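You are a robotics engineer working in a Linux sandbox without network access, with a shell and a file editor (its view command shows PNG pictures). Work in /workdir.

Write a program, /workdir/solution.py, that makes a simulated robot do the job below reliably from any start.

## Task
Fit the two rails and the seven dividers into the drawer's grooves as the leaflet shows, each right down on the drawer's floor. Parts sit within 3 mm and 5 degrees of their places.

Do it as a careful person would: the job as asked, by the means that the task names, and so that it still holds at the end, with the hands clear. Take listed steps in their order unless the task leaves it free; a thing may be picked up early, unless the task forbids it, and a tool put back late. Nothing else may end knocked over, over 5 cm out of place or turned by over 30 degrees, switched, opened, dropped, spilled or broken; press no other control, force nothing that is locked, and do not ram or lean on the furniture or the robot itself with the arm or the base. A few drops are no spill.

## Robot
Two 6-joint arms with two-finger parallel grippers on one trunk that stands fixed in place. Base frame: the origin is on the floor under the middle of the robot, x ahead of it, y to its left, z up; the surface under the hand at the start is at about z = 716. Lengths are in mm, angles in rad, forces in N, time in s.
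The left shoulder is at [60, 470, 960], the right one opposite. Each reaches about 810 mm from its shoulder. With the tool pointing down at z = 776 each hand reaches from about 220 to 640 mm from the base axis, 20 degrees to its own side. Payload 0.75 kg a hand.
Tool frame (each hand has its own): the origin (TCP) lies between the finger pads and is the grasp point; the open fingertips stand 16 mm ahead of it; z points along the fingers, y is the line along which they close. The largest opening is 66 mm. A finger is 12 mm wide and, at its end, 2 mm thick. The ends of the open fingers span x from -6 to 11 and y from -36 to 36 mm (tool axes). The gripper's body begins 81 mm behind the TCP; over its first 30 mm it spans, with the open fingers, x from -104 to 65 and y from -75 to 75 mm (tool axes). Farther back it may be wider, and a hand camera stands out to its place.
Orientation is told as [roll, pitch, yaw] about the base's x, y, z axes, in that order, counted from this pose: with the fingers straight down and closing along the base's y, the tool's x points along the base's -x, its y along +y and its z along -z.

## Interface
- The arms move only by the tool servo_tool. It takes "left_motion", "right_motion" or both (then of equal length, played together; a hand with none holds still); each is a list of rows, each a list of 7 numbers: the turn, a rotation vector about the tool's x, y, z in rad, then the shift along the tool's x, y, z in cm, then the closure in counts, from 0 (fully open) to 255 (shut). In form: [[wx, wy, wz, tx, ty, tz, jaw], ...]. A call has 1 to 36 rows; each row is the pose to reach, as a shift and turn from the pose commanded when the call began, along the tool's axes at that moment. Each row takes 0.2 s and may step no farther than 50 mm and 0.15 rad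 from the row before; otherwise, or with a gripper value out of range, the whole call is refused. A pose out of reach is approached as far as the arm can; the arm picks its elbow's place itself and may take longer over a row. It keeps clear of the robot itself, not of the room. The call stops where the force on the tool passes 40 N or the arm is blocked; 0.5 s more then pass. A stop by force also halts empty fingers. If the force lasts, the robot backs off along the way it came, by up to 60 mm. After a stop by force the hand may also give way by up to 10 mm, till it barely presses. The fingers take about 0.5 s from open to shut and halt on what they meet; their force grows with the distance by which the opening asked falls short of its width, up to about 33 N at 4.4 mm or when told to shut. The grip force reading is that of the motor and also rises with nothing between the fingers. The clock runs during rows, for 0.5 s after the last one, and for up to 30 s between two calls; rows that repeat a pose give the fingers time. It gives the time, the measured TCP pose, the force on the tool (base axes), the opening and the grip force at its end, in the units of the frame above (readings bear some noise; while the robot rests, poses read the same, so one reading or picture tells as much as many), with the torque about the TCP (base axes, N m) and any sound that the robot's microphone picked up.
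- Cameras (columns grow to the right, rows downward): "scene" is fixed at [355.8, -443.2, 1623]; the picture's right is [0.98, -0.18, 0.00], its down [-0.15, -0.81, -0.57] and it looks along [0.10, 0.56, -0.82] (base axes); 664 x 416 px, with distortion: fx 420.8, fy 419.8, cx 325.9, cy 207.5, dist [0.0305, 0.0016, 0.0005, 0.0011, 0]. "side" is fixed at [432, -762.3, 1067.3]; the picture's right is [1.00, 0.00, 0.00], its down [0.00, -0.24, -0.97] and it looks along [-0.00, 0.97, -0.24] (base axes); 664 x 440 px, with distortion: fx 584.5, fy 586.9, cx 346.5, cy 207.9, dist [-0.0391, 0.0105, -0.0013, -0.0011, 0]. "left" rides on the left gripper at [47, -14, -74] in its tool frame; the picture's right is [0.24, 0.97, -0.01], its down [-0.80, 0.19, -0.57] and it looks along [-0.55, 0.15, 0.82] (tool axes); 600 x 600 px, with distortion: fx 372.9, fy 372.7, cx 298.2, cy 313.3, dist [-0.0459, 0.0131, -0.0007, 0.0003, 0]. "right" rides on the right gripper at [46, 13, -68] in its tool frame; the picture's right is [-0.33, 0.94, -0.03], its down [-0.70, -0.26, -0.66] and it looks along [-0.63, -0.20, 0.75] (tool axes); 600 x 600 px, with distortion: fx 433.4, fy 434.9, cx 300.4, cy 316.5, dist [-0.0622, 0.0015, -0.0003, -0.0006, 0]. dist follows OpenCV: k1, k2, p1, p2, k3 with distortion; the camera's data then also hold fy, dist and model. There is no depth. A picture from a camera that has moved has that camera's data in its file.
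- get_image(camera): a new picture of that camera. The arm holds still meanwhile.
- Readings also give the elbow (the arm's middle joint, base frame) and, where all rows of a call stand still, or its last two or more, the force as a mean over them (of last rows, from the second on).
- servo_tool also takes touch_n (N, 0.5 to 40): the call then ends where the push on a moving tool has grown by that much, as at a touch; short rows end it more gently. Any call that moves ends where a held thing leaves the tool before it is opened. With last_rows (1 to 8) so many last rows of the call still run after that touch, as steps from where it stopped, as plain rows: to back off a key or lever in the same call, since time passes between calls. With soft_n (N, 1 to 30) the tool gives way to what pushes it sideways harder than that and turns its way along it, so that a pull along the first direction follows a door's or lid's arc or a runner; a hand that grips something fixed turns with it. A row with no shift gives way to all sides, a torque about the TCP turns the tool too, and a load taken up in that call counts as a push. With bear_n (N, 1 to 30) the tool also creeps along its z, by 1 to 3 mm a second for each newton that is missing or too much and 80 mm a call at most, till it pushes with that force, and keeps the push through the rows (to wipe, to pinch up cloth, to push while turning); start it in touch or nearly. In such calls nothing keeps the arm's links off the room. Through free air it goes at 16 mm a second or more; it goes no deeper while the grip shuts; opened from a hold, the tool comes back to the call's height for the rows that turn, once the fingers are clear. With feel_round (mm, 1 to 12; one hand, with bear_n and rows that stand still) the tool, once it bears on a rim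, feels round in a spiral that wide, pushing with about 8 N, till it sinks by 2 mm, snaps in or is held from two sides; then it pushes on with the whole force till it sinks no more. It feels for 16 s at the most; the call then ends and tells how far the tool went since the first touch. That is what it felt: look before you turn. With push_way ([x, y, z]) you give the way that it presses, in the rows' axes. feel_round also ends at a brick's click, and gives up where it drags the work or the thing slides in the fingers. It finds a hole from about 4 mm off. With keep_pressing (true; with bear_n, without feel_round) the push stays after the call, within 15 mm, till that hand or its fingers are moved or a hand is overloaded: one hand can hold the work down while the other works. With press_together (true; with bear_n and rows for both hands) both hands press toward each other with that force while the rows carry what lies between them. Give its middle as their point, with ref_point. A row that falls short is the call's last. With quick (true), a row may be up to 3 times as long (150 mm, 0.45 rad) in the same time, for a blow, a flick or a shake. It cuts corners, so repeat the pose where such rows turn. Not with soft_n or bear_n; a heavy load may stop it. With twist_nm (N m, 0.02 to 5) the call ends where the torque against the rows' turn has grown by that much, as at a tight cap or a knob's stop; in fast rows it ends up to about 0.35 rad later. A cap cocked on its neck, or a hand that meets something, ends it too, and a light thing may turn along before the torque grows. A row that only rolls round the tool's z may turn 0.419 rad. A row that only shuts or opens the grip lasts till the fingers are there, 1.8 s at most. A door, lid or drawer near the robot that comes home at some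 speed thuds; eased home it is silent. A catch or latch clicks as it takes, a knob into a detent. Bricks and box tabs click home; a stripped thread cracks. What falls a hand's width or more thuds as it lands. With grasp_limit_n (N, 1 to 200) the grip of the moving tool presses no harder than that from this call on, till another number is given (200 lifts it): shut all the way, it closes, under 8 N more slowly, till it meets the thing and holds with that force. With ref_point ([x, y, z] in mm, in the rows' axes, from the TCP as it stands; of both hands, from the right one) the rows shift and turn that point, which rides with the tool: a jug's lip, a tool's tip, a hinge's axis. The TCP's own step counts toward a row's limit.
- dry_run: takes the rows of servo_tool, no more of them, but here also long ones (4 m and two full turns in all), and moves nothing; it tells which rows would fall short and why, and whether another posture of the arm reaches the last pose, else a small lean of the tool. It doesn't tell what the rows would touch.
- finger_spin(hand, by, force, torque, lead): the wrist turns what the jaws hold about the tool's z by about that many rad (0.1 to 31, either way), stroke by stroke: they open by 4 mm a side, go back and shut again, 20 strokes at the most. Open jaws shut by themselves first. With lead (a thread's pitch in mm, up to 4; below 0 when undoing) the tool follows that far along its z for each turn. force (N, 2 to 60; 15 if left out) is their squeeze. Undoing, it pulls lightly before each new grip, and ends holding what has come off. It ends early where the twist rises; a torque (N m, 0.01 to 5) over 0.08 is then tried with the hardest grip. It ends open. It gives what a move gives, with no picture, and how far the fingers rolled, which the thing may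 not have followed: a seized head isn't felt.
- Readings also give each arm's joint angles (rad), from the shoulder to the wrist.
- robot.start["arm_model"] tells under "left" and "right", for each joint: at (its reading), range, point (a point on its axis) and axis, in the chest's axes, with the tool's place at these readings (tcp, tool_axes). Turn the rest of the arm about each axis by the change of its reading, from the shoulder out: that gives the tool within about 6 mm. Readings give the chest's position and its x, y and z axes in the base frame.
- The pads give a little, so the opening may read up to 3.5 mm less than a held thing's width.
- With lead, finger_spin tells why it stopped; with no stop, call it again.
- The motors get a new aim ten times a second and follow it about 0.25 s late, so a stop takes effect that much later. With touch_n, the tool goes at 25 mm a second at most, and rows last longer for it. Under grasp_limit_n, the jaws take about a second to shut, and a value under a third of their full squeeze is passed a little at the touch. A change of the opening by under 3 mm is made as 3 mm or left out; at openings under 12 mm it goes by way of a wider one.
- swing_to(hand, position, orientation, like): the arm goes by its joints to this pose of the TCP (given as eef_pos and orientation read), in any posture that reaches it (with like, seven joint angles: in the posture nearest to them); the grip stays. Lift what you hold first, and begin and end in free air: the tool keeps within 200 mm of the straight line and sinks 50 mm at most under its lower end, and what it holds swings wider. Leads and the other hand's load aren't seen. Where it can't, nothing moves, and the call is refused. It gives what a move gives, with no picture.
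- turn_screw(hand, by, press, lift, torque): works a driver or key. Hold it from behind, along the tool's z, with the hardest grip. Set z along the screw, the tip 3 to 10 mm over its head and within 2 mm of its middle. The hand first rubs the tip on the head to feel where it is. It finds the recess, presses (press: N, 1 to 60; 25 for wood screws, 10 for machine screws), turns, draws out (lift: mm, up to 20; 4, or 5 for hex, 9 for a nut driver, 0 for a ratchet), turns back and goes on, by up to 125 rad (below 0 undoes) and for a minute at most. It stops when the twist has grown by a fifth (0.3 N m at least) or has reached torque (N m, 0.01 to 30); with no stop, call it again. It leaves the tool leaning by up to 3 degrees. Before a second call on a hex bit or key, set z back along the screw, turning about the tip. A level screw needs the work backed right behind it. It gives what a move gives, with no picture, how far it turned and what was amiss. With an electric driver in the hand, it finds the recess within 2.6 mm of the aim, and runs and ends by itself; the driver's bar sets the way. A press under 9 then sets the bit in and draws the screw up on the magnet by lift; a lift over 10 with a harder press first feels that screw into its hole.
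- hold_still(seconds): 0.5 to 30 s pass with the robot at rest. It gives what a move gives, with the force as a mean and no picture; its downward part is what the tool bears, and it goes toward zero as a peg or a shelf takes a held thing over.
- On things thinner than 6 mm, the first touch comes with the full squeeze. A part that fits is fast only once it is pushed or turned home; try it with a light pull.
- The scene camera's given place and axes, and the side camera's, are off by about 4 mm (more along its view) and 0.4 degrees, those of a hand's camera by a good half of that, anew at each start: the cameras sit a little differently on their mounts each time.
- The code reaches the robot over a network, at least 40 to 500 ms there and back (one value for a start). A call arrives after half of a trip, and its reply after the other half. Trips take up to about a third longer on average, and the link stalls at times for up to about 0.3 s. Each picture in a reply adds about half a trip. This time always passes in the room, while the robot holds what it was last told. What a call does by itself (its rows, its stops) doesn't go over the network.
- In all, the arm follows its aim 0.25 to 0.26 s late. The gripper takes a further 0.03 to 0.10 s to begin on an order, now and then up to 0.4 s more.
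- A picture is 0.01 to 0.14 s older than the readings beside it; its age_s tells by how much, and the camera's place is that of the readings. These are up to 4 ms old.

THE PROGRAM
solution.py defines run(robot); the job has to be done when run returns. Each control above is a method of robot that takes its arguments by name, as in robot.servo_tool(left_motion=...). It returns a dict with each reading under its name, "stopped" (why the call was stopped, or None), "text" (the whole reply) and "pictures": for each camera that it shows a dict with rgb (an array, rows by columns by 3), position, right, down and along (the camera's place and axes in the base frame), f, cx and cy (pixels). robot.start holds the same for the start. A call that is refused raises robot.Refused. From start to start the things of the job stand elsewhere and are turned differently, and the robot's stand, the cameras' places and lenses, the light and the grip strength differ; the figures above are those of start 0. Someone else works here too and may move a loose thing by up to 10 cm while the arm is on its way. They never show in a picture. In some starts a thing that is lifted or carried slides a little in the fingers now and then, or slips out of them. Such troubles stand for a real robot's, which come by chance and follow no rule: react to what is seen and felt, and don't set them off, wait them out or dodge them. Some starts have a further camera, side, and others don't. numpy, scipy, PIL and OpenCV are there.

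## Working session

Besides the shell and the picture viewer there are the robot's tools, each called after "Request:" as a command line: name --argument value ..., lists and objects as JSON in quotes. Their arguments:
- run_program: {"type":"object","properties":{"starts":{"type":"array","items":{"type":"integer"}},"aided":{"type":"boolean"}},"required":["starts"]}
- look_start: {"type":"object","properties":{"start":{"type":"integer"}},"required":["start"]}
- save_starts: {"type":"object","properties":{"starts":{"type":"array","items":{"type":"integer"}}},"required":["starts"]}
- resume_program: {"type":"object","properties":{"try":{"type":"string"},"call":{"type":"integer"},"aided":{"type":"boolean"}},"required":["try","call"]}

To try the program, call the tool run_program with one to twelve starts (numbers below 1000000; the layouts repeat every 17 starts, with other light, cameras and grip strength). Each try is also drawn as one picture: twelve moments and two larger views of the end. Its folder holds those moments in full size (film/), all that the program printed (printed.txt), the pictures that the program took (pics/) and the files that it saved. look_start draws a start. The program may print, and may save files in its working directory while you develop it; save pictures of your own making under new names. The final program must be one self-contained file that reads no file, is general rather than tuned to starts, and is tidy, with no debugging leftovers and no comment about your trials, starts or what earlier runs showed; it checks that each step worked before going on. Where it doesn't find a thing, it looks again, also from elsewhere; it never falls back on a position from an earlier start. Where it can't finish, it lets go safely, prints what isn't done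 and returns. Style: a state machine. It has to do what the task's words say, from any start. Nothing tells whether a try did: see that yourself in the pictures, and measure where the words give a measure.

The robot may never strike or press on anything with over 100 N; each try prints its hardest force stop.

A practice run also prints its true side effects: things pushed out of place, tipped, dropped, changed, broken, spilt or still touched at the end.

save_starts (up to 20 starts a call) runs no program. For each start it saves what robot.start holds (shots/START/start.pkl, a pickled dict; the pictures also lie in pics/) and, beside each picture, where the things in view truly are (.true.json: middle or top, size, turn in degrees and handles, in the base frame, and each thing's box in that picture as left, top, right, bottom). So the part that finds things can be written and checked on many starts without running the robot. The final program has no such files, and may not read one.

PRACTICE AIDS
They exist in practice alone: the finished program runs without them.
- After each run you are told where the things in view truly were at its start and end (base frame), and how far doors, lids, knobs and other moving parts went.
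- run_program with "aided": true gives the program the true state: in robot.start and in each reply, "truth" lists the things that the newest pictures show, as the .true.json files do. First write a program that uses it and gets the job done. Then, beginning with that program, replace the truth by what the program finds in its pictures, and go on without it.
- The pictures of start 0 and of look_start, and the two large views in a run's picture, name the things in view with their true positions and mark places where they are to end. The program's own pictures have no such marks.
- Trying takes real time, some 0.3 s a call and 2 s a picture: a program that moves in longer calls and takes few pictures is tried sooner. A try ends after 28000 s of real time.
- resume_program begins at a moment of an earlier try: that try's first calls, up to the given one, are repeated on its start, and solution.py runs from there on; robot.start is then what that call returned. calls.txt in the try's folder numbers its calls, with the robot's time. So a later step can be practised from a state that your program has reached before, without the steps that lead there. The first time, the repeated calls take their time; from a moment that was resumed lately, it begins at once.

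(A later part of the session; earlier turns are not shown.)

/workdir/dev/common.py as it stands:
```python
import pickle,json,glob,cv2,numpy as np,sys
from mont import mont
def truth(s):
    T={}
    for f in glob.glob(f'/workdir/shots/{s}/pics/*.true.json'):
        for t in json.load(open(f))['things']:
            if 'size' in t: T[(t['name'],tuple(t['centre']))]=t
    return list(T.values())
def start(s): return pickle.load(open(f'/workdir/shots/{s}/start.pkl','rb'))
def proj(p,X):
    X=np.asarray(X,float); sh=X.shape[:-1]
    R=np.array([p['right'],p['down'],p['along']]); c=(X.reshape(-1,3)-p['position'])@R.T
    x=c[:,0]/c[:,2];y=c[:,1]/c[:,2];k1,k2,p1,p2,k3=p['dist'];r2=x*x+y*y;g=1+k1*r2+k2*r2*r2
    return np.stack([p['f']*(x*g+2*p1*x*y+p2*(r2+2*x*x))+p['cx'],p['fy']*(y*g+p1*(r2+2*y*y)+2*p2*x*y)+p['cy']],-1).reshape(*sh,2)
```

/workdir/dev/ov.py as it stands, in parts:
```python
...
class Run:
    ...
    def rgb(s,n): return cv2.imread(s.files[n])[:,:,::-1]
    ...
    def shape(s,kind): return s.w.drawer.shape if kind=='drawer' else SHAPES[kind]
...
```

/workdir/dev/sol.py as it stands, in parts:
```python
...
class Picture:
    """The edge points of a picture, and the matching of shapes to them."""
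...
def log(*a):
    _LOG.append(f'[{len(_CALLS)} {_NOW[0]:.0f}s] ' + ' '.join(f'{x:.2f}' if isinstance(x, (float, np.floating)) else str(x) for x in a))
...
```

View /workdir/view/a.png

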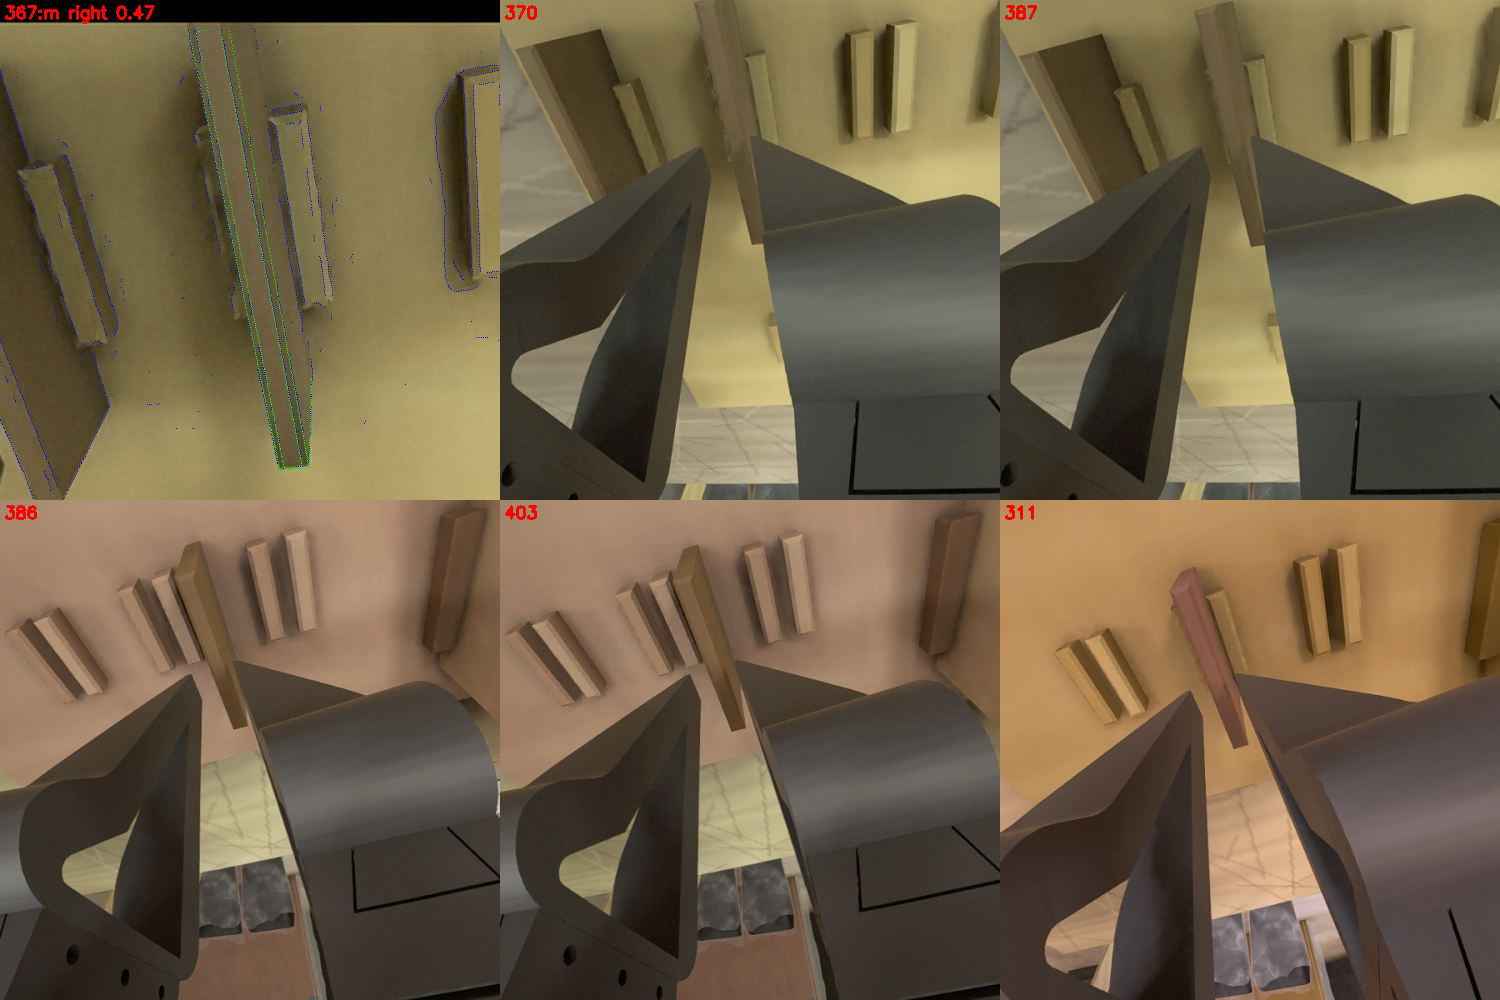

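```bash
cd /workdir && cat > dev/ed1.py <<'E'
from ov import *
ims=[]
for r,n,c in (('010_9',370,(280,150)),('010_9',387,(280,150)),('010_10',386,(250,170)),('010_13',311,(260,190))):
    R=Run(r); rgb=R.rgb(n); cam=R.cams['right']
    p=Picture(cam,rgb,np.zeros(rgb.shape[:2],bool))
    z=2.5; M=np.array([[z,0,190-z*c[0]],[0,z,380-z*c[1]]])
    im=cv2.warpAffine((255*(rgb[:,:,::-1]/255)**.7).astype(np.uint8),M,(380,760),flags=cv2.INTER_CUBIC)
    e=np.rint(p.pixels*z+M[:,2]).astype(int); ok=((e>=0)&(e<(380,760))).all(1)
    for (x,y),s in zip(e[ok],p.strength[ok]): im[y,x]=(0,0,255) if s>.65 else (255,0,0)
    ims.append(im)
    print(r,n,rgb[100,c[0]-45:c[0]+25:2].T)
    sm=cv2.GaussianBlur(rgb.astype(np.float32),(0,0),2); print('noise',np.median(np.abs(rgb-sm))*1.48)
cv2.imwrite('view/a.png',np.hstack(ims))
E
rm -f view/a.png; ./py dev/ed1.py
```

```text
010_9 370 [[57 53 52 54 51 51 48 46 47 47 54 67 70 76 77 74 74 76 79 77 79 71 72 69 72 68 71 70 71 70 66 60 55 53 89]
 [49 45 44 44 43 42 39 38 39 38 44 54 56 65 66 63 62 64 65 63 66 58 59 56 59 56 59 58 59 59 54 52 47 45 80]
 [23 19 20 19 20 20 18 17 17 17 22 31 34 39 42 39 37 39 39 38 40 33 35 29 34 31 32 33 34 33 30 26 24 20 47]]
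noise 1.391229
010_9 387 [[55 54 51 51 48 47 48 48 42 33 64 69 74 72 74 75 73 75 73 75 70 69 71 69 67 68 66 67 70 65 60 58 58 85 85]
 [47 46 43 41 40 38 38 40 34 24 53 56 60 61 61 61 60 62 60 62 57 57 59 56 55 55 55 55 57 52 49 49 51 76 75]
 [23 22 20 19 18 17 17 17 12  3 32 33 37 35 36 36 35 37 35 36 31 32 32 29 30 31 29 29 32 28 27 25 24 43 41]]
noise 1.3827971
010_10 386 [[79 78 45 46 83 83 94 93 90 92 90 91 93 93 93 78 80 78 78 75 78 75 73 70 67 64 77 79 81 80 80 81 85 84 86]
 [58 58 28 28 57 55 66 65 63 64 63 63 65 65 64 50 52 52 52 50 53 52 50 49 47 44 55 56 58 57 57 58 61 60 62]
 [42 44 17 13 34 31 41 42 40 41 39 39 39 40 39 25 26 27 26 23 26 27 27 28 26 26 39 40 43 43 42 43 45 44 45]]
noise 1.0852517
010_13 311 [[107 108 109 111 113 113 117 106 107 103  98  91  90  87  81  84  84  86  89  90  93  97  99 100 105 110 117 123 125 125 127 129 129 130 133]
 [ 61  62  62  63  64  63  69  57  58  57  55  51  52  54  52  56  55  57  58  58  60  62  64  65  69  71  76  80  80  80  81  83  84  84  86]
 [ 45  45  45  46  47  47  52  39  40  39  39  36  35  33  27  29  29  29  30  30  31  33  32  33  35  36  39  40  40  39  41  43  41  41  43]]
noise 0.92436767
```

View /workdir/view/a.png

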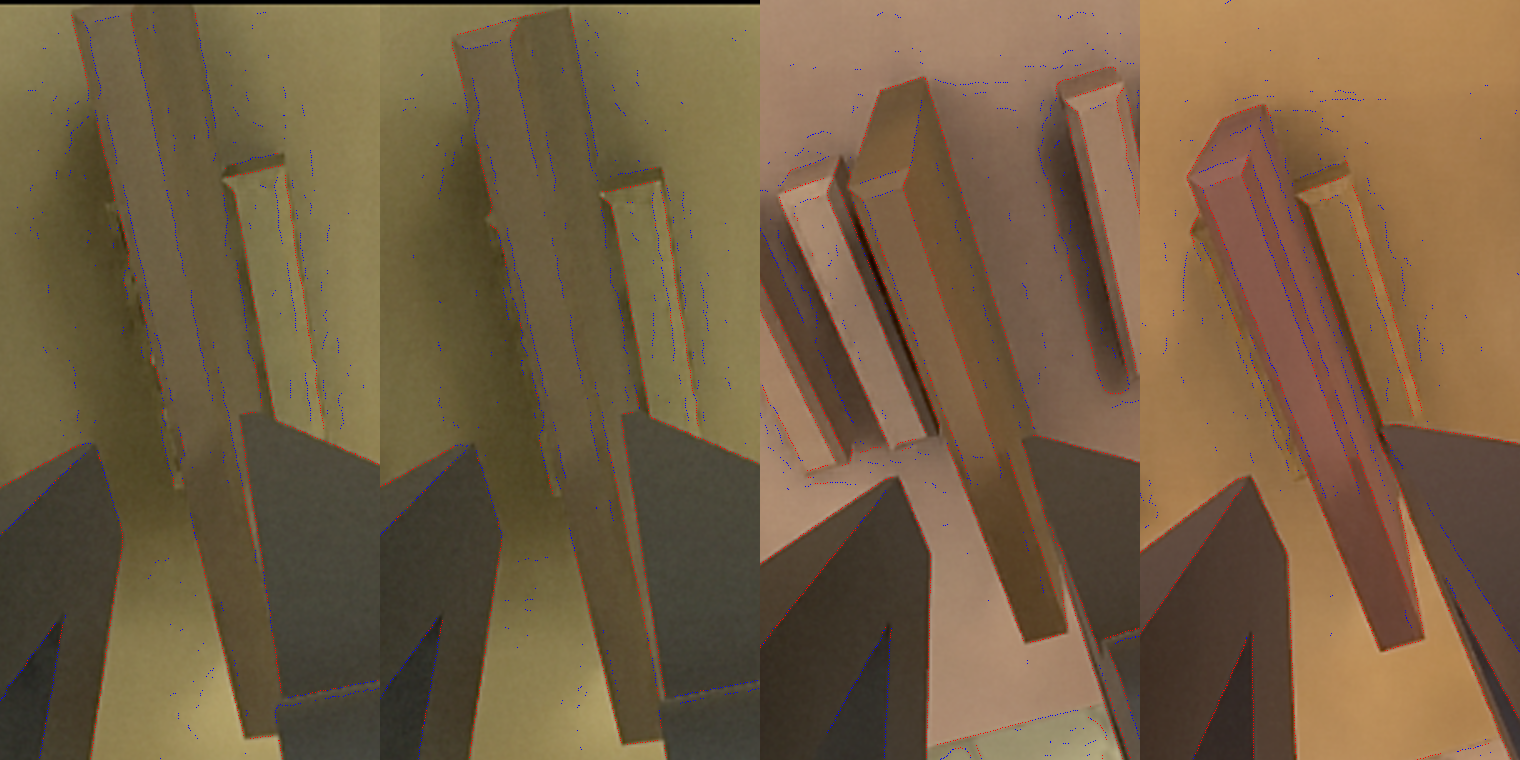

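```bash
cd /workdir && cat > lg <<'E'
#!/bin/bash
# lg RUN START FROM TO [all]
f=/workdir/runs/$(printf %03d $1)_start$2/log.txt
if [ -z "$5" ]; then awk -F'[][ ]' -v a=$3 -v b=$4 '$2>=a && $2<=b' $f | grep -v "  see \|viewpoint\|  cand" | sed 's/  */ /g' | cut -c1-200; else awk -F'[][ ]' -v a=$3 -v b=$4 '$2>=a && $2<=b' $f | sed 's/  */ /g' | cut -c1-200; fi
E
chmod +x lg; ./lg 10 10 386 386 all; ./lg 10 10 403 403 all; ./lg 10 13 311 311 all; echo; ./lg 10 0 420 560 | head -40; ./lg 10 0 440 460 all
```

```text
[386 838s] see right drawer n 89 sup 0.58 chi 31.64 [-0.9 -2.85 -3.36 -6.84 4.05 0.22]
[386 838s] see right short n 298 sup 0.39 chi 16.57 [-0.79 0.97 -1.1 -0.41 2. -1.12]
[386 838s] UNSEEN before pick
[403 879s] see right drawer n 88 sup 0.56 chi 25.97 [ 0.39 -2.56 -2.55 -5.5 2.12 -1.76]
[403 879s] see right short n 313 sup 0.16 chi 3.55 [ 0.15 -0.41 -0.44 -0.55 -0.44 -3.09]
[403 879s] UNSEEN before pick
[311 599s] see right drawer n 71 sup 0.72 chi 9.46 [-0.53 0.99 0.13 2.25 0.69 0.85]
[311 599s] see right short n 376 sup 0.28 chi 2.38 [-0.35 0.29 0.02 0.96 1.11 0.23]
[311 599s] UNSEEN before pick

[429 945s] STATE plan medium divider in groove 4
[429 945s] LEG medium divider in groove 4 right 1.71 grasp [ 0. 0. -1.98 0. -0. 0. ] from [ 477.69 -192.82 755.41] to [ 70. 0. 857.02] gap 0
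[429 945s] STATE approach medium divider in groove 4
[431 951s] STATE survey medium divider in groove 4
[441 976s] STATE plan medium divider in groove 4
[441 976s] LEG medium divider in groove 4 right 1.71 grasp [ 0. 0. -1.98 0. -0. 0. ] from [ 477.31 -192.72 755.32] to [ 70. 0. 857.02] gap 0
[441 976s] STATE approach medium divider in groove 4
[443 983s] STATE survey medium divider in groove 4
[453 1013s] STATE plan medium divider in groove 4
[453 1013s] LEG medium divider in groove 4 right 1.71 grasp [ 0. 0. -1.98 0. -0. 0. ] from [ 477.28 -192.56 755.26] to [ 70. 0. 857.02] gap 0
[453 1013s] STATE approach medium divider in groove 4
[455 1020s] STATE survey medium divider in groove 4
[466 1054s] STATE plan medium divider in groove 4
[466 1054s] LEG medium divider in groove 4 right 1.71 grasp [ 0. 0. -1.98 0. -0. 0. ] from [ 477.27 -192.79 755.2 ] to [ 70. 0. 857.02] gap 0
[466 1054s] STATE approach medium divider in groove 4
[468 1059s] STATE survey medium divider in groove 4
[478 1084s] STATE plan medium divider in groove 4
[478 1084s] LEG medium divider in groove 4 right 1.71 grasp [ 0. 0. -1.98 0. -0. 0. ] from [ 477.24 -192.84 755.11] to [ 70. 0. 857.02] gap 0
[478 1084s] STATE approach medium divider in groove 4
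[480 1095s] real 1593.53 cpu 101.36
[441 976s] see right drawer n 2221 sup 0.63 chi 3.32 [-0.4 -1.2 -1.6 -3.05 1.2 -0.56]
[441 976s] cand medium 645.51 0.51 [ 477.31 -192.72 755.32] 0.22 free TAKEN
[441 976s] cand medium 67.99 0.39 [441.5 21.27 755.45] 0.21 free 
[441 976s] STATE plan medium divider in groove 4
[441 976s] LEG medium divider in groove 4 right 1.71 grasp [ 0. 0. -1.98 0. -0. 0. ] from [ 477.31 -192.72 755.32] to [ 70. 0. 857.02] gap 0
[441 976s] STATE approach medium divider in groove 4
[443 983s] see right drawer n 262 sup 0.80 chi 0.24 [-0.39 0.25 -0.16 0.06 0.39 0.61]
[443 983s] see right medium n 552 sup 0.29 chi 0.29 [ 0.23 -0.59 -0.04 -1.19 -0.09 6.96]
[443 983s] STATE survey medium divider in groove 4
[443 983s] viewpoint right 1.41 0.85 [ 0.59 -1.13 1.44 0.39 0.73 1.3 ] doubt 0.53
[445 989s] see right drawer n 535 sup 0.68 chi 2.11 [-0.4 -0.79 -1.31 -0.86 2.18 -0.97]
[445 989s] viewpoint right 1.74 0.92 [ 0.35 -0.97 1.32 0.55 1.34 -0.15] doubt 0.37
[447 994s] see right drawer n 869 sup 0.70 chi 0.98 [-0.55 -0.29 -0.74 -0.39 0.96 0.47]
[447 994s] viewpoint right 1.68 0.71 [ 0.57 -0.62 0.49 -0.21 1.84 -1.71] doubt 0.37
[449 1001s] see right drawer n 1160 sup 0.66 chi 1.64 [ 0.46 -0.83 0.16 -1.16 -1.27 0.06]
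[449 1001s] viewpoint right 1.69 0.82 [ 0.88 -0.67 0.9 -0.37 1.64 0.4 ] doubt 0.44
[451 1007s] see right drawer n 361 sup 0.65 chi 0.20 [-0.24 0.32 0.27 0.42 0.04 0.76]
[451 1007s] viewpoint right 1.62 0.78 [ 0.75 -0.91 1.15 0.23 0.79 1.75] doubt 0.49
[453 1013s] see right drawer n 1637 sup 0.68 chi 1.75 [-0.61 -0.52 -0.93 -0.47 2.05 -0.28]
[453 1013s] cand medium 664.44 0.55 [ 477.28 -192.56 755.26] 0.22 free TAKEN
[453 1013s] STATE plan medium divider in groove 4
[453 1013s] LEG medium divider in groove 4 right 1.71 grasp [ 0. 0. -1.98 0. -0. 0. ] from [ 477.28 -192.56 755.26] to [ 70. 0. 857.02] gap 0
[453 1013s] STATE approach medium divider in groove 4
[455 1020s] see right drawer n 263 sup 0.82 chi 0.40 [-0.36 0.42 0.05 0.25 -0.12 0.94]
[455 1020s] see right medium n 461 sup 0.31 chi 0.18 [ 0.28 -0.58 -0. 0.19 -0. 9.02]
[455 1020s] STATE survey medium divider in groove 4
[455 1020s] viewpoint right 1.47 0.92 [ 0.34 -0.71 0.8 0.52 1.77 0.09] doubt 0.52
[457 1024s] see right drawer n 850 sup 0.67 chi 0.98 [ 0.06 -0.82 -0.53 -1.05 0.5 -0.53]
[457 1024s] viewpoint right 1.75 0.80 [ 0.54 -0.75 0.76 0.4 1.27 1.64] doubt 0.39
[459 1030s] see right drawer n 1069 sup 0.74 chi 1.45 [-0.08 -0.34 -0.98 -0.58 1.22 -0.63]
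[459 1030s] viewpoint right 1.73 0.91 [ 0.99 -0.65 0.81 -0.48 1.79 0.19] doubt 0.39
```

```bash
cd /workdir && ./lg 10 3 385 447 | cut -c1-170
```

```text
[385 784s] STATE plan medium divider in groove 2
[385 784s] LEG medium divider in groove 2 left 1.67 grasp [ 0. 0. -1.99 0. -0.64 0. ] from [ 71.09 -129.28 857.01] to slot gap 12
[385 784s] STATE approach medium divider in groove 2
[388 794s] STATE pick medium divider in groove 2
[392 801s] grasp miss [-0.51 0.89 -0.07 -0.85 0.1 -2.94]
[393 803s] width 5.00
[394 806s] STATE carry medium divider in groove 2
[398 819s] feet [-10.47 0.33 74.08 -10.47 0.51 74.09] over rims [16.28 26.08] in hand [-10.73 -0.1 -0.18 -18.07 -2.39 -1.39] True
[398 819s] STATE align medium divider in groove 2
[401 822s] feet [ 2.84 -1.6 50.38 2.84 -1.21 51. ] over rims [-7.42 2.98] in hand [-11.11 -0.09 -0.23 -19.98 -1.19 -0.67] True
[401 822s] miss [ 1.84 -1.6 -10.42]
[402 825s] miss [-0.87 1.12 3.25]
[403 827s] miss [ 1.04 -0.11 -3.04]
[404 829s] STATE enter medium divider in groove 2
[407 831s] feet [-0.49 0.72 56.03 -0.49 1.16 56.57] over rims [-1.78 8.56] in hand [-12.05 -0.08 -0.3 -18.11 -14.22 5.16] True
[410 838s] feet [-0.07 -0.7 53.12 -0.08 -0.23 52.01] over rims [-4.69 4. ] in hand [-12.6 -0.08 -0.49 -18.08 -4.98 4.13] True
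[413 846s] feet [-0.3 -0.54 51.19 -0.3 -0.59 51.66] over rims [-6.62 3.65] in hand [-13.59 -0.08 -0.39 -17.81 -15.55 7.39] True
[413 846s] IN medium 0 3.50
[414 848s] slid [-0.92 -0.47 52.02 -0.92 -0.66 52.29]
[417 850s] feet [-1.51 0.61 49.1 -1.52 0.42 48.6 ] over rims [-8.7 0.58] in hand [-12.67 -0.07 -0.33 -18.29 -13.1 7.76] True
[420 859s] feet [-5.03 1.74 49.75 -5.04 1.28 48.7 ] over rims [-8.05 0.68] in hand [-11.7 -0.05 -0.13 -19.12 -14.51 6.82] True
[424 870s] feet [-8.71 2.06 48.23 -8.71 1.93 49.31] over rims [-9.58 1.29] in hand [-13.65 0.02 -0.45 -18.84 -42.66 10.57] True
[424 870s] MISSED medium 1
[427 874s] feet [-8.96 2.99 62.34 -8.98 2.8 64.06] over rims [ 4.53 16.04] in hand [-14.99 0.03 -0.39 -17.71 -43.88 13.01] True
[427 874s] STATE align medium divider in groove 2
[430 878s] feet [ 0.83 -0.79 60.86 0.83 -0.62 60.53] over rims [ 3.05 12.51] in hand [-15.06 0.04 -0.23 -17.56 -40.04 13.49] True
[430 878s] miss [-0.17 -0.79 0.05]
[431 880s] miss [0.23 0.76 3.22]
[432 882s] miss [0.62 1.16 1.92]
[433 883s] STATE enter medium divider in groove 2
[436 885s] feet [ 0.37 -0.99 49.99 0.37 -0.8 49.94] over rims [-7.81 1.92] in hand [-15.71 0.05 -0.61 -17.98 -36.76 14.33] True
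[436 885s] IN medium 0 0
[437 888s] slid [-1.48 0.8 52.29 -1.48 0.97 52.34]
[440 890s] feet [-2.54 1.86 50.48 -2.56 1.84 48.69] over rims [-7.33 0.67] in hand [-14.47 0.09 -0.61 -19.54 -26.73 12.93] True
[443 899s] feet [-5.02 4.22 48.07 -5.03 3.59 48.21] over rims [-9.73 0.19] in hand [-14.21 0.1 -0.91 -20.22 -44.62 12.52] True
[447 910s] feet [-8.74 2.73 47.3 -8.76 2.47 48.89] over rims [-10.51 0.87] in hand [-16.54 0.13 -1.18 -19.95 -83.26 14.88] True
[447 910s] MISSED medium 1
```

```bash
cd /workdir && ./lg 10 3 397 401 all; rm -f view/a.png; ./py dev/ov.py 010_3 397:m 398:m 400:m 401:m 423:m 424:m 2>&1 | tail -3; cat > dev/dr.py <<'E'
from ov import *
r=Run(sys.argv[1]); a,b=int(sys.argv[2]),int(sys.argv[3])
np.set_printoptions(precision=1,suppress=True,linewidth=200)
for t,n,k in r.R:
    if t=='drive' and a<=n<=b:
        print(n,k['side'][0],'F' if k['free'] else 'c','q',np.round(k['read'],2).tolist(),'travel',(k['goal']-k['origin'])*1e3,'miss',(k['read']-k['goal'])*1e3,'aim-read',(k['aim']-k['read'])*1e3,'h',k['heading'].astype(int),'err',k['err'])
E
./py dev/dr.py 010_3 395 432 | sed 's/  */ /g'
```

```text
[397 819s] see right drawer n 1024 sup 0.56 chi 6.10 [-0.25 0.16 -0.68 -1.43 0.48 -2.3 ]
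[397 819s] see right rail n 609 sup 0.50 chi 14.59 [ 0.67 -0. -0.57 0.6 -1.75 0.29]
[397 819s] see right rail n 266 sup 0.46 chi 11.47 [-0.09 -0.01 0.3 0.77 0.19 0.06]
[397 819s] see right medium n 237 sup 0.55 chi 14.83 [-11.47 -0.68 -0.05 -18.13 1.38 -1.16]
[398 819s] see left drawer n 1875 sup 0.64 chi 1.35 [ 0.59 0.2 0.04 0.2 -1.12 -0.05]
[398 819s] see left rail n 97 sup 0.22 chi 0.04 [ 0.01 0.01 0.01 0.08 0.04 -0.09]
[398 819s] see left medium n 194 sup 0.20 chi 0.82 [ 0.04 0.28 0.05 1.92 -1.15 2.59]
[398 819s] feet [-10.47 0.33 74.08 -10.47 0.51 74.09] over rims [16.28 26.08] in hand [-10.73 -0.1 -0.18 -18.07 -2.39 -1.39] True
[398 819s] STATE align medium divider in groove 2
[400 822s] see right drawer n 1131 sup 0.61 chi 2.75 [-0.15 0.03 -0.06 0.14 0.47 -0.65]
[400 822s] see right rail n 552 sup 0.49 chi 7.93 [ 0.15 -0.07 -0.14 0.08 -0.48 0.24]
[400 822s] see right rail n 214 sup 0.41 chi 7.75 [-0.04 0.03 0.19 0.72 0.08 0.01]
[400 822s] see right medium n 208 sup 0.41 chi 1.37 [-0.46 -0.03 -0.66 -1.94 2.98 0.76]
[401 822s] see left drawer n 1575 sup 0.70 chi 0.57 [-0.13 0.11 -0.14 0.85 0.45 0.19]
[401 822s] see left rail n 961 sup 0.66 chi 24.61 [ 0.1 -0.06 0.27 2.6 0.61 -0.98]
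[401 822s] see left medium n 193 sup 0.21 chi 0.84 [-0. 0.32 0.17 0.33 -1.05 0.82]
[401 822s] feet [ 2.84 -1.6 50.38 2.84 -1.21 51. ] over rims [-7.42 2.98] in hand [-11.11 -0.09 -0.23 -19.98 -1.19 -0.67] True
[401 822s] miss [ 1.84 -1.6 -10.42]
395 l F q [-0.83, -0.27, 0.35, 0.38, 0.96, -0.78] travel [ 583.5 558. -753.3 961.9 126.8 -1715.5] miss [-1.1 -8.1 9.4 -4.5 -3.6 -2.9] aim-read [ 3. -7.5 -24.9 6.9 1.8 -4. ] h [ 1 1 -1 1 1 -1] err [-1.3 -0.9 1.9]
396 r F q [0.46, -0.67, 0.86, 0.59, 0.96, -2.07] travel [ -63.5 1002. -1021.7 621.7 -393.6 -2607.6] miss [-1.7 -1.4 -1.9 -1.5 3.3 5.6] aim-read [ -5.6 -12.2 -12.1 6.6 -4.4 -7.8] h [-1 1 -1 1 -1 -1] err [ 0.5 -1. 1.2]
399 l F q [-0.83, -0.32, 0.53, 0.42, 0.86, -0.85] travel [ -6.9 -71.7 180.4 29.2 -103.4 -64.4] miss [-0.9 13.9 6.3 5.4 -2.7 -7.7] aim-read [ -3.2 -24. -15.3 -0.6 0.4 2.3] h [-1 1 1 1 -1 -1] err [ -1.7 1.8 -11.4]
402 l F q [-0.83, -0.34, 0.52, 0.4, 0.86, -0.84] travel [ 2.2 -15.3 0. -9.8 0. 11.1] miss [ 0.4 -0.2 -8. -4.8 1.8 5.9] aim-read [ 3.2 -43.6 -9.2 1.6 -1.9 1.7] h [ 1 -1 0 -1 0 1] err [ 0.7 -1.2 2.8]
403 l F q [-0.83, -0.34, 0.54, 0.41, 0.85, -0.85] travel [ 0. 0.8 8.3 5.7 -3.8 -7.1] miss [ -0.2 -0.8 12.3 0.3 -10.2 -3.5] aim-read [ 0.1 -17.5 -20.2 3.3 9.2 0.1] h [ 0 1 1 1 -1 -1] err [-1. 0.2 -3.4]
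404 l F q [-0.83, -0.34, 0.52, 0.4, 0.87, -0.84] travel [ 0. 1.4 -11.7 0. 8.9 0. ] miss [ -0.3 -2.6 -13.6 -5.2 15.7 1.4] aim-read [ 0.2 -15.4 -7.2 6.2 -11.5 0.5] h [ 0 1 -1 0 1 0] err [ 0.3 -0.5 5.5]
405 l c q [-0.83, -0.34, 0.55, 0.41, 0.83, -0.86] travel [ 0. 14.3 20.5 13.2 -32.6 -10.2] miss [ 0.5 -11.9 7. -2.7 -4.6 -0.5] aim-read [ -0.6 -5.4 -15.6 7.8 3.3 -1.8] h [ 0 1 1 1 -1 -1] err [ 0.2 -0.7 5.7]
408 l c q [-0.84, -0.34, 0.58, 0.44, 0.81, -0.88] travel [ -3.9 -4.5 37.1 28.1 -28.5 -21.8] miss [ 0.1 -5.1 -1.6 2.6 5.6 -7.1] aim-read [ -3.7 -12.1 -15.9 2.6 -6.1 4.8] h [-1 1 -1 1 1 -1] err [0.6 0.4 3.8]
411 l c q [-0.83, -0.34, 0.57, 0.43, 0.82, -0.86] travel [ 0.3 7.6 -4.6 -14.6 5.8 16.9] miss [ 1.8 -3.1 -5.3 0.7 4.5 6.3] aim-read [ -5.4 -14.1 -12.2 0.1 -5. -0. ] h [-1 1 -1 -1 1 1] err [1.7 0.5 3.8]
414 l c q [-0.83, -0.34, 0.57, 0.43, 0.82, -0.86] travel [ 0. 5.4 -6.4 5. -3.9 -4.4] miss [-0.3 -4.5 3.4 -1.9 4.8 5.7] aim-read [ 0.2 -12.8 -20.9 7. -6.1 -8.1] h [ 0 1 -1 1 -1 -1] err [-0.8 0.6 1.2]
415 l c q [-0.83, -0.33, 0.57, 0.44, 0.8, -0.87] travel [ 0. 18.9 1.6 10.5 -22.1 -18.1] miss [ 0.3 -14.1 4. -3. 4.3 7.4] aim-read [ -0.4 -3.2 -12.6 8.2 -5.7 -9.7] h [ 0 1 1 1 -1 -1] err [ 0.1 -0.1 7.5]
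418 l c q [-0.83, -0.32, 0.55, 0.44, 0.8, -0.86] travel [ 3. 27.9 -25.8 -5.6 2.7 3.9] miss [ 0.4 -15.6 5.5 3.4 -7.6 1.7] aim-read [ -4. -1.8 -23. 1.8 7.2 -4.1] h [-1 1 -1 1 1 -1] err [ 1.7 -1.4 9.4]
422 l c q [-0.83, -0.31, 0.52, 0.43, 0.81, -0.85] travel [ 1. 25.7 -18.7 -3.2 8.8 -0.4] miss [ 1.2 -14.8 -2.4 -3.3 -3.1 7.4] aim-read [ -4.8 -2.7 -15.1 8.5 2.7 -9.8] h [-1 1 -1 1 1 -1] err [ 2.2 -2. 11.2]
425 l c q [-0.83, -0.32, 0.5, 0.4, 0.84, -0.82] travel [ 0. -23.4 -13.3 -14.9 32.9 22. ] miss [-0.5 6.9 -7.2 -7.1 5.3 7.9] aim-read [ 0.4 -49.8 -10.4 7.8 -5.8 -1.7] h [ 0 -1 -1 -1 1 1] err [-0.9 -0.6 -2.8]
428 l F q [-0.84, -0.39, 0.65, 0.48, 0.77, -0.91] travel [-13.5 -64.1 139.1 72.9 -67.5 -79.8] miss [ 0.5 2.6 2.9 4.8 -4.3 -3.1] aim-read [ -4.1 -19.5 -11.4 0.4 2.9 0.8] h [-1 1 1 1 -1 -1] err [ 0.3 0.6 -2.2]
431 l F q [-0.84, -0.39, 0.64, 0.47, 0.78, -0.9] travel [ 0. 1.9 -6.2 -9.7 4.2 9.3] miss [ 0. -4. -1.3 -3.6 3.2 4.1] aim-read [ -0.5 -14.1 -17. 2.7 -2.3 3.3] h [ 0 1 -1 -1 1 1] err [-0.1 -0.3 2.7]
432 l F q [-0.84, -0.39, 0.64, 0.47, 0.77, -0.9] travel [ 0. 4.8 1.6 4.5 -4.3 -5.2] miss [-0.5 -3.5 2.2 -2.7 -0.7 2.1] aim-read [ 0. -13.2 -11.4 7.1 0.1 -4.3] h [ 0 1 1 1 -1 -1] err [-0.5 -0.5 1.4]
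```

View /workdir/view/a.png

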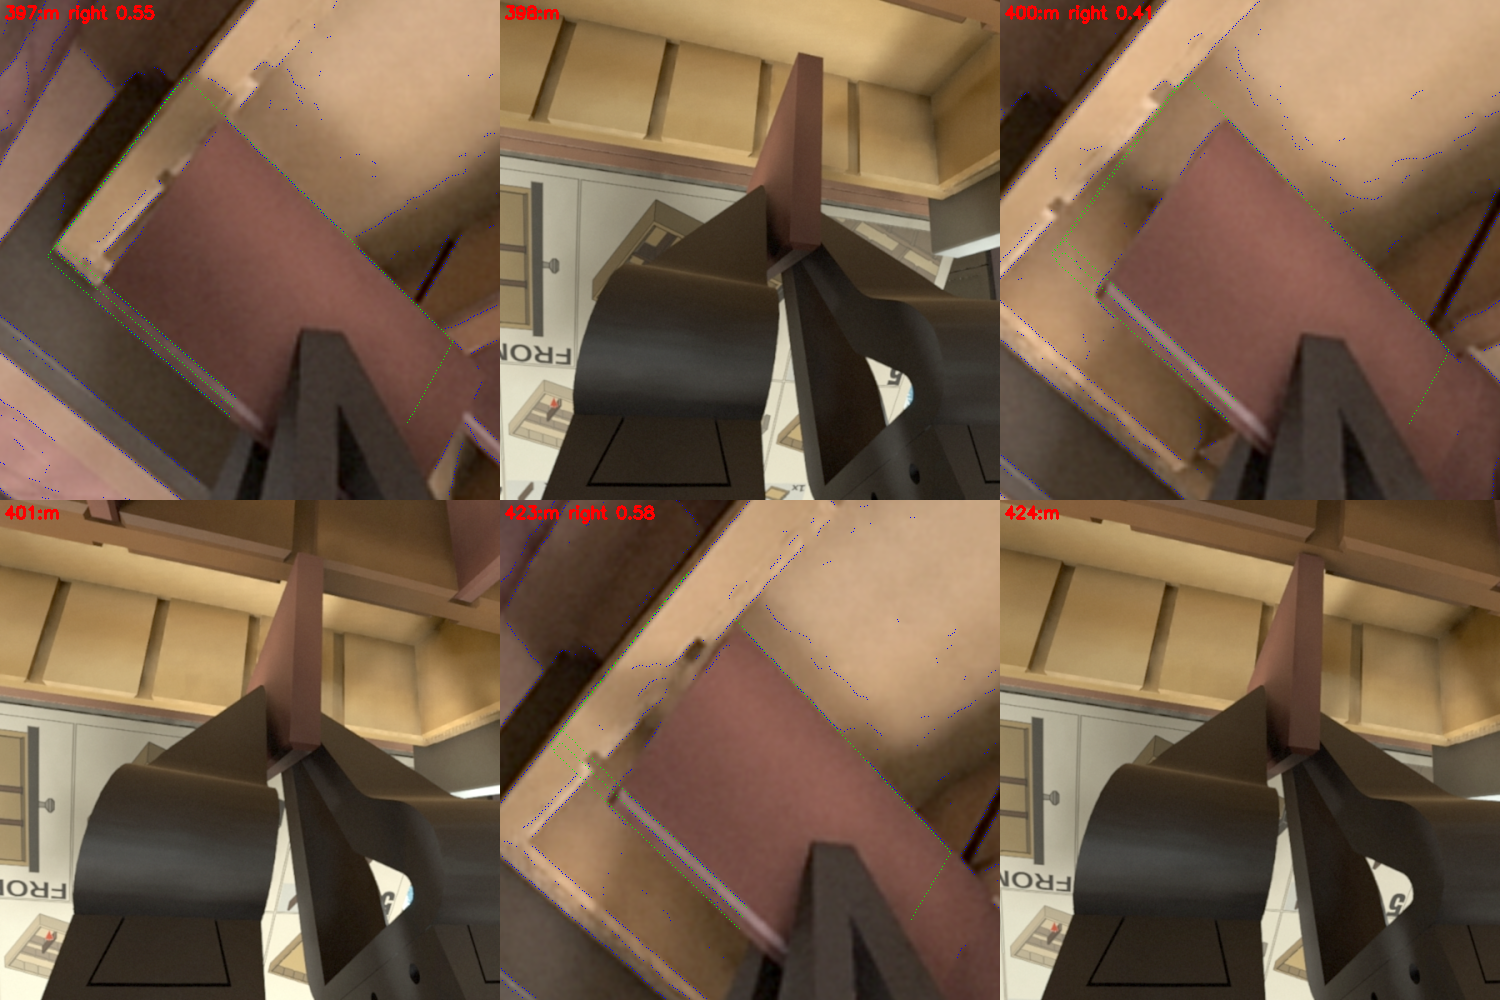

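```bash
cd /workdir && ./lg 10 10 498 560 | grep -v "STATE\|miss" | cut -c1-150; echo; ./lg 10 14 285 375 | grep -v "STATE\|miss"| cut -c1-150
```

```text
[499 1074s] LEG medium divider in groove 2 left 2.58 grasp [-27.46 0. -1.07 0. -0.8 0. ] from [ 69.06 -130.76 857.5 ] to slot gap 32
[507 1092s] width 5.30
[512 1108s] feet [-1.09 2.46 78.82 -1.09 2.69 78. ] over rims [18.79 28.14] in hand [ -0.68 0.49 0.53 -17.67 4.12 2.89] True
[515 1112s] feet [ 2.56 0.03 59.17 2.56 -0.27 59.4 ] over rims [-0.86 9.53] in hand [ -0.62 0.64 0.66 -22.34 8.26 1.24] True
[519 1118s] feet [ 0.47 0.08 56.53 0.47 0. 56.27] over rims [-3.5 6.4] in hand [ -0.64 0.69 0.6 -24.39 5.99 0.98] True
[522 1126s] feet [ 2.25 0.4 52.21 2.25 0.35 52.21] over rims [-7.83 2.33] in hand [ -0.65 0.7 0.69 -26.1 6.99 1.45] True
[522 1126s] IN medium 0 2
[523 1129s] slid [-0.24 0.58 54.51 -0.24 1.05 54.52]
[526 1131s] feet [-0.3 3.41 53.48 -0.32 4.07 51.73] over rims [-6.56 1.85] in hand [ -0.4 0.7 1.27 -26.77 24.73 1.96] True
[530 1142s] feet [-0.43 4.47 51.56 -0.46 4.7 49.59] over rims [-8.48 -0.29] in hand [ 0.42 0.71 1.71 -27.65 48.52 1.87] True
[534 1159s] feet [-0.47 2.32 49.51 -0.48 2.25 48.35] over rims [-10.53 -1.52] in hand [ 2.03 0.71 2.64 -27.66 61.83 1.46] True
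[534 1159s] MISSED medium 1
[537 1162s] feet [-0.5 1.57 66.68 -0.51 1.75 66.61] over rims [ 6.63 16.73] in hand [ 2.01 0.75 3.12 -33.31 53.11 2.65] True
[540 1166s] feet [ 1.44 -1.94 62.53 1.44 -1.38 62.8 ] over rims [ 2.49 12.92] in hand [ 2.05 0.78 3.21 -32.97 55.53 2.11] True
[545 1173s] feet [ 1.7 -0.07 52.14 1.7 -0.25 52.36] over rims [-7.9 2.48] in hand [ 2.15 0.82 3.22 -33.22 54.53 1.28] True
[545 1173s] IN medium 0 0
[546 1176s] slid [-0.54 0.91 55.56 -0.54 0.94 55.71]
[549 1179s] feet [-0.35 3.55 55.87 -0.37 4.14 54.16] over rims [-4.18 4.29] in hand [ 2.39 0.84 3.71 -33.81 70.25 2.05] True
[553 1193s] feet [-5.78 3.27 52.92 -5.79 2.42 51.99] over rims [-7.12 2.11] in hand [ 2. 0.85 4.5 -33.68 64.11 2.56] True
[553 1193s] HINDERED the left arm does not reach
[555 1205s] real 2072.16 cpu 99.73

[286 602s] feet [-0.84 -4.32 74.9 -0.87 -4.73 76.65] over rims [25.47 27.22] in hand [ -0.59 -0.13 1.5 5.13 -25.21 -0.67] True
[289 606s] feet [-0.2 0.12 49.19 -0.65 0.13 56.62] over rims [-0.24 7.19] in hand [ -0.75 -0.14 1.49 5.57 -21. -0.47] True
[295 614s] feet [ 0.78 -0.36 48.07 0.27 -0.5 55.93] over rims [-1.36 6.5 ] in hand [ -0.87 -0.16 1.45 5.85 -17.82 -0.04] True
[298 620s] feet [ 2.47 -0.18 43.92 1.94 0.3 51.93] over rims [-5.5 2.5] in hand [ -0.88 -0.17 1.36 5.88 -16.44 0.21] True
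[298 620s] IN short 0 2
[299 622s] slid [-0.39 0.21 45.17 -0.95 0.32 53.43]
[302 626s] feet [-0.69 -0.29 45.05 -0.82 0.05 49.02] over rims [-4.37 -0.41] in hand [ -0.93 -0.18 1.39 5.99 -16.54 0.33] True
[306 635s] feet [ 0.47 0.04 43.77 0.31 -0.04 48.15] over rims [-5.66 -1.28] in hand [ -0.88 -0.2 1.39 5.69 -17.93 0.47] True
[310 648s] feet [-0.01 0.27 42.09 -0.17 0.23 46.52] over rims [-7.34 -2.9 ] in hand [ -0.44 -0.2 0.99 6.23 -23.73 1.18] True
[310 648s] MISSED short 1
[313 651s] feet [ 0.31 -0.15 60.28 0.08 0. 65.47] over rims [10.85 16.04] in hand [ -0.38 -0.18 1.49 7.27 -35.25 1.87] True
[316 654s] feet [ 0.24 0.88 50.04 -0.29 0.8 57.99] over rims [0.61 8.56] in hand [ -0.37 -0.17 1.51 6.92 -36.04 1.73] True
[320 659s] feet [ 2.33 -0.81 48.53 1.73 -0.75 57.02] over rims [-0.9 7.59] in hand [ -0.44 -0.16 1.58 6.67 -35.91 1.64] True
[323 665s] feet [ 3.31 -0.3 45.97 2.75 -0.61 54.19] over rims [-3.46 4.76] in hand [ -0.43 -0.15 1.58 6.46 -36.33 1.56] True
[323 665s] IN short 0 2
[324 668s] slid [ 0.51 0.51 46.27 -0.06 0.53 54.54]
[327 671s] feet [-0.02 0.06 45.37 -0.15 0.09 49.31] over rims [-4.06 -0.11] in hand [ -0.58 -0.17 1.49 6.19 -33.65 1.43] True
[331 680s] feet [-0.45 0.75 43.92 -0.57 0.8 47.76] over rims [-5.51 -1.67] in hand [ -0.59 -0.18 1.36 5.7 -32.29 1.47] True
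[335 693s] feet [-0.51 0.79 42.02 -0.7 0.69 46.77] over rims [-7.4 -2.66] in hand [ -0.26 -0.19 0.89 5.75 -43.22 1.73] True
[335 693s] MISSED short 1
[338 696s] feet [-0.44 -0.73 61.33 -0.68 -0.92 66.72] over rims [11.91 17.3 ] in hand [ -0.1 -0.17 1.38 6.08 -57.16 1.87] True
[341 699s] feet [ 0.07 0.55 52.79 -0.42 0.57 60.47] over rims [ 3.36 11.04] in hand [ -0.09 -0.17 1.39 6.07 -57.15 1.54] True
[347 707s] feet [ 0.35 -0.38 44.97 -0.14 -0.31 52.6 ] over rims [-4.46 3.17] in hand [ -0.29 -0.17 1.33 5.96 -53.44 1.32] True
[347 707s] IN short 0 0
[348 710s] slid [-0.08 0.03 44.65 -0.64 0.15 52.84]
[351 714s] feet [-0.28 0.42 44.33 -0.4 0.44 48.13] over rims [-5.1 -1.3] in hand [ -0.36 -0.19 1.28 5.93 -51.47 1.23] True
[355 723s] feet [-0.21 0.07 42.8 -0.36 -0.06 47.12] over rims [-6.62 -2.31] in hand [ -0.38 -0.21 1.26 5.23 -54.36 0.82] True
[359 736s] feet [-0.33 0.62 40.9 -0.48 0.4 45.16] over rims [-8.52 -4.27] in hand [ 0.04 -0.2 0.82 5.62 -59.43 1.65] True
[359 736s] IN short 1 3.50
[362 741s] feet [ 0.54 -0.07 0.77 0.54 0.06 1.12] over rims [-48.66 -48.3 ] in hand [ 0.02 -0.2 0.82 5.62 -59.38 1.67] False
[362 741s] ROCK short 6
[366 751s] feet [ 1.53 -0.57 0.54 1.53 -0.82 0.87] over rims [-48.89 -48.56] in hand [ 0.04 -0.2 0.81 5.63 -59.4 1.67] False
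[366 751s] ROCK short 12
[370 761s] feet [ 2.75 -0.68 -0.63 2.74 -0.72 0.4 ] over rims [-50.05 -49.03] in hand [ 0.04 -0.2 0.81 5.64 -59.39 1.69] False
[370 761s] ROCK short 20
[371 764s] TEXT servo_tool None ['left hand out of reach, approached as far as the arm can: row 7 (row 7: joint 2 at its end (1 is at the shoulder); s
[371 764s] HINDERED the left arm was stopped: None
[372 770s] real 1419.69 cpu 72.96
```

```bash
cd /workdir && ./lg 10 10 521 534 all | grep -v rail; rm -f view/a.png; ./py dev/ov.py 010_10 521:m 525:m 529:m 522:m 526:m 530:m 2>&1 | tail -3; ./py dev/dr.py 010_10 516 531 | sed 's/  */ /g'
```

```text
[521 1126s] see right drawer n 970 sup 0.64 chi 1.63 [-0.03 0.05 -0.06 -0.44 -0.27 -0.08]
[521 1126s] see right medium n 261 sup 0.69 chi 1.15 [-0.12 -0.21 0.15 -3.49 -1.46 0.39]
[522 1126s] see left drawer n 1476 sup 0.70 chi 2.98 [ 0.25 0.26 0.25 0.48 -0.54 1.13]
[522 1126s] see left medium n 133 sup 0.79 chi 1.57 [ 0.09 -0.04 -0.3 1.74 0.9 0.44]
[522 1126s] feet [ 2.25 0.4 52.21 2.25 0.35 52.21] over rims [-7.83 2.33] in hand [ -0.65 0.7 0.69 -26.1 6.99 1.45] True
[522 1126s] IN medium 0 2
[523 1129s] slid [-0.24 0.58 54.51 -0.24 1.05 54.52]
[525 1131s] see right drawer n 917 sup 0.61 chi 12.06 [ 0.79 -0.34 -0.24 -0.73 -0.72 -1.43]
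[525 1131s] see right medium n 257 sup 0.60 chi 7.68 [ 0.72 -0.47 0.74 -1.36 17.41 1.53]
[526 1131s] see left drawer n 1463 sup 0.70 chi 8.97 [ 0.77 0.07 -0.16 -0.1 -1.82 -0.31]
[526 1131s] see left medium n 134 sup 0.75 chi 0.30 [-0.06 0. 0.11 0.2 -0.07 0.39]
[526 1131s] feet [-0.3 3.41 53.48 -0.32 4.07 51.73] over rims [-6.56 1.85] in hand [ -0.4 0.7 1.27 -26.77 24.73 1.96] True
[529 1142s] see right drawer n 923 sup 0.63 chi 1.48 [ 0.07 -0.07 -0.09 -0.24 0.19 -0.42]
[529 1142s] see right medium n 252 sup 0.58 chi 7.46 [ 0.86 -0.37 0.13 -0.98 19.75 1.4 ]
[530 1142s] see left drawer n 1387 sup 0.71 chi 2.82 [ 0.39 0.35 0.07 0.64 -0.75 1.5 ]
[530 1142s] see left medium n 124 sup 0.73 chi 0.05 [ 0.02 0.01 -0. -0.51 -0.18 -0.18]
[530 1142s] feet [-0.43 4.47 51.56 -0.46 4.7 49.59] over rims [-8.48 -0.29] in hand [ 0.42 0.71 1.71 -27.65 48.52 1.87] True
[533 1159s] see right drawer n 930 sup 0.62 chi 2.27 [ 0.34 -0.08 -0.06 -0.34 -0.48 -0.33]
[533 1159s] see right medium n 248 sup 0.60 chi 22.03 [ 1.92 -0.55 1.15 -0.56 11.09 1.58]
[534 1159s] see left drawer n 1373 sup 0.70 chi 5.26 [ 0.7 0.07 0.16 0.06 -1.93 0.51]
[534 1159s] see left medium n 116 sup 0.80 chi 0.44 [ 0.05 -0.01 -0.04 -0.21 -0.46 -0.39]
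[534 1159s] feet [-0.47 2.32 49.51 -0.48 2.25 48.35] over rims [-10.53 -1.52] in hand [ 2.03 0.71 2.64 -27.66 61.83 1.46] True
[534 1159s] MISSED medium 1
516 l F q [-0.84, -0.3, 0.49, 0.62, 0.73, -0.94] travel [ 2.1 -1.5 -7.9 -6.8 2.1 0. ] miss [-1.1 -1.6 -5.6 -5.2 8.7 4.7] aim-read [ 5.5 -42.6 -9.8 6. -7.8 -6.9] h [ 1 -1 -1 -1 1 0] err [-0.5 -0.4 2.3]
517 l c q [-0.84, -0.29, 0.51, 0.64, 0.71, -0.96] travel [ 1. 16.4 10.8 17.1 -24.9 -19.9] miss [ 0.2 -8.3 7.8 5.1 -4.4 -2.6] aim-read [ 4.6 -8.6 -9.3 1.5 0.3 -5.2] h [ 1 1 1 1 -1 -1] err [0.3 0.1 3.4]
520 l c q [-0.84, -0.29, 0.52, 0.64, 0.7, -0.97] travel [ 0. 2.5 12.1 4.1 -11.2 -11.8] miss [-1.4 -2.8 1.7 -1.2 2. 1.5] aim-read [ -6. -14. -15.5 3.8 -3.4 -2.9] h [-1 1 -1 -1 1 1] err [-0.8 -0.4 1. ]
523 l c q [-0.84, -0.27, 0.49, 0.63, 0.72, -0.96] travel [ 5.4 19. -40.3 -18.8 12.5 22.8] miss [ -4.1 -5.9 6.4 5.4 5. -11.7] aim-read [ 9. -11.1 -20.2 -2.8 -6.5 10.2] h [ 1 1 -1 -1 1 1] err [-2.1 -0.6 1.5]
524 l c q [-0.84, -0.26, 0.47, 0.64, 0.72, -0.97] travel [ 4.1 21.9 -3.5 5.9 -20.1 -3.9] miss [ -8.1 -8.4 -11.3 1. 19.4 -4.5] aim-read [ 12.9 -8.6 -2.5 5.6 -23.4 -3.2] h [ 1 1 -1 1 -1 -1] err [-2.3 -3.4 9.1]
528 l c q [-0.84, -0.23, 0.42, 0.59, 0.75, -0.91] travel [ 14. 32.8 -38.7 -42.9 5.8 48.2] miss [ -9.5 -12.8 -5.1 -0.8 20.1 -1.2] aim-read [ 2.1 -4.4 -8.7 7.4 -21.6 -6.5] h [-1 1 -1 1 1 -1] err [-3.7 -3.6 9.4]
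```

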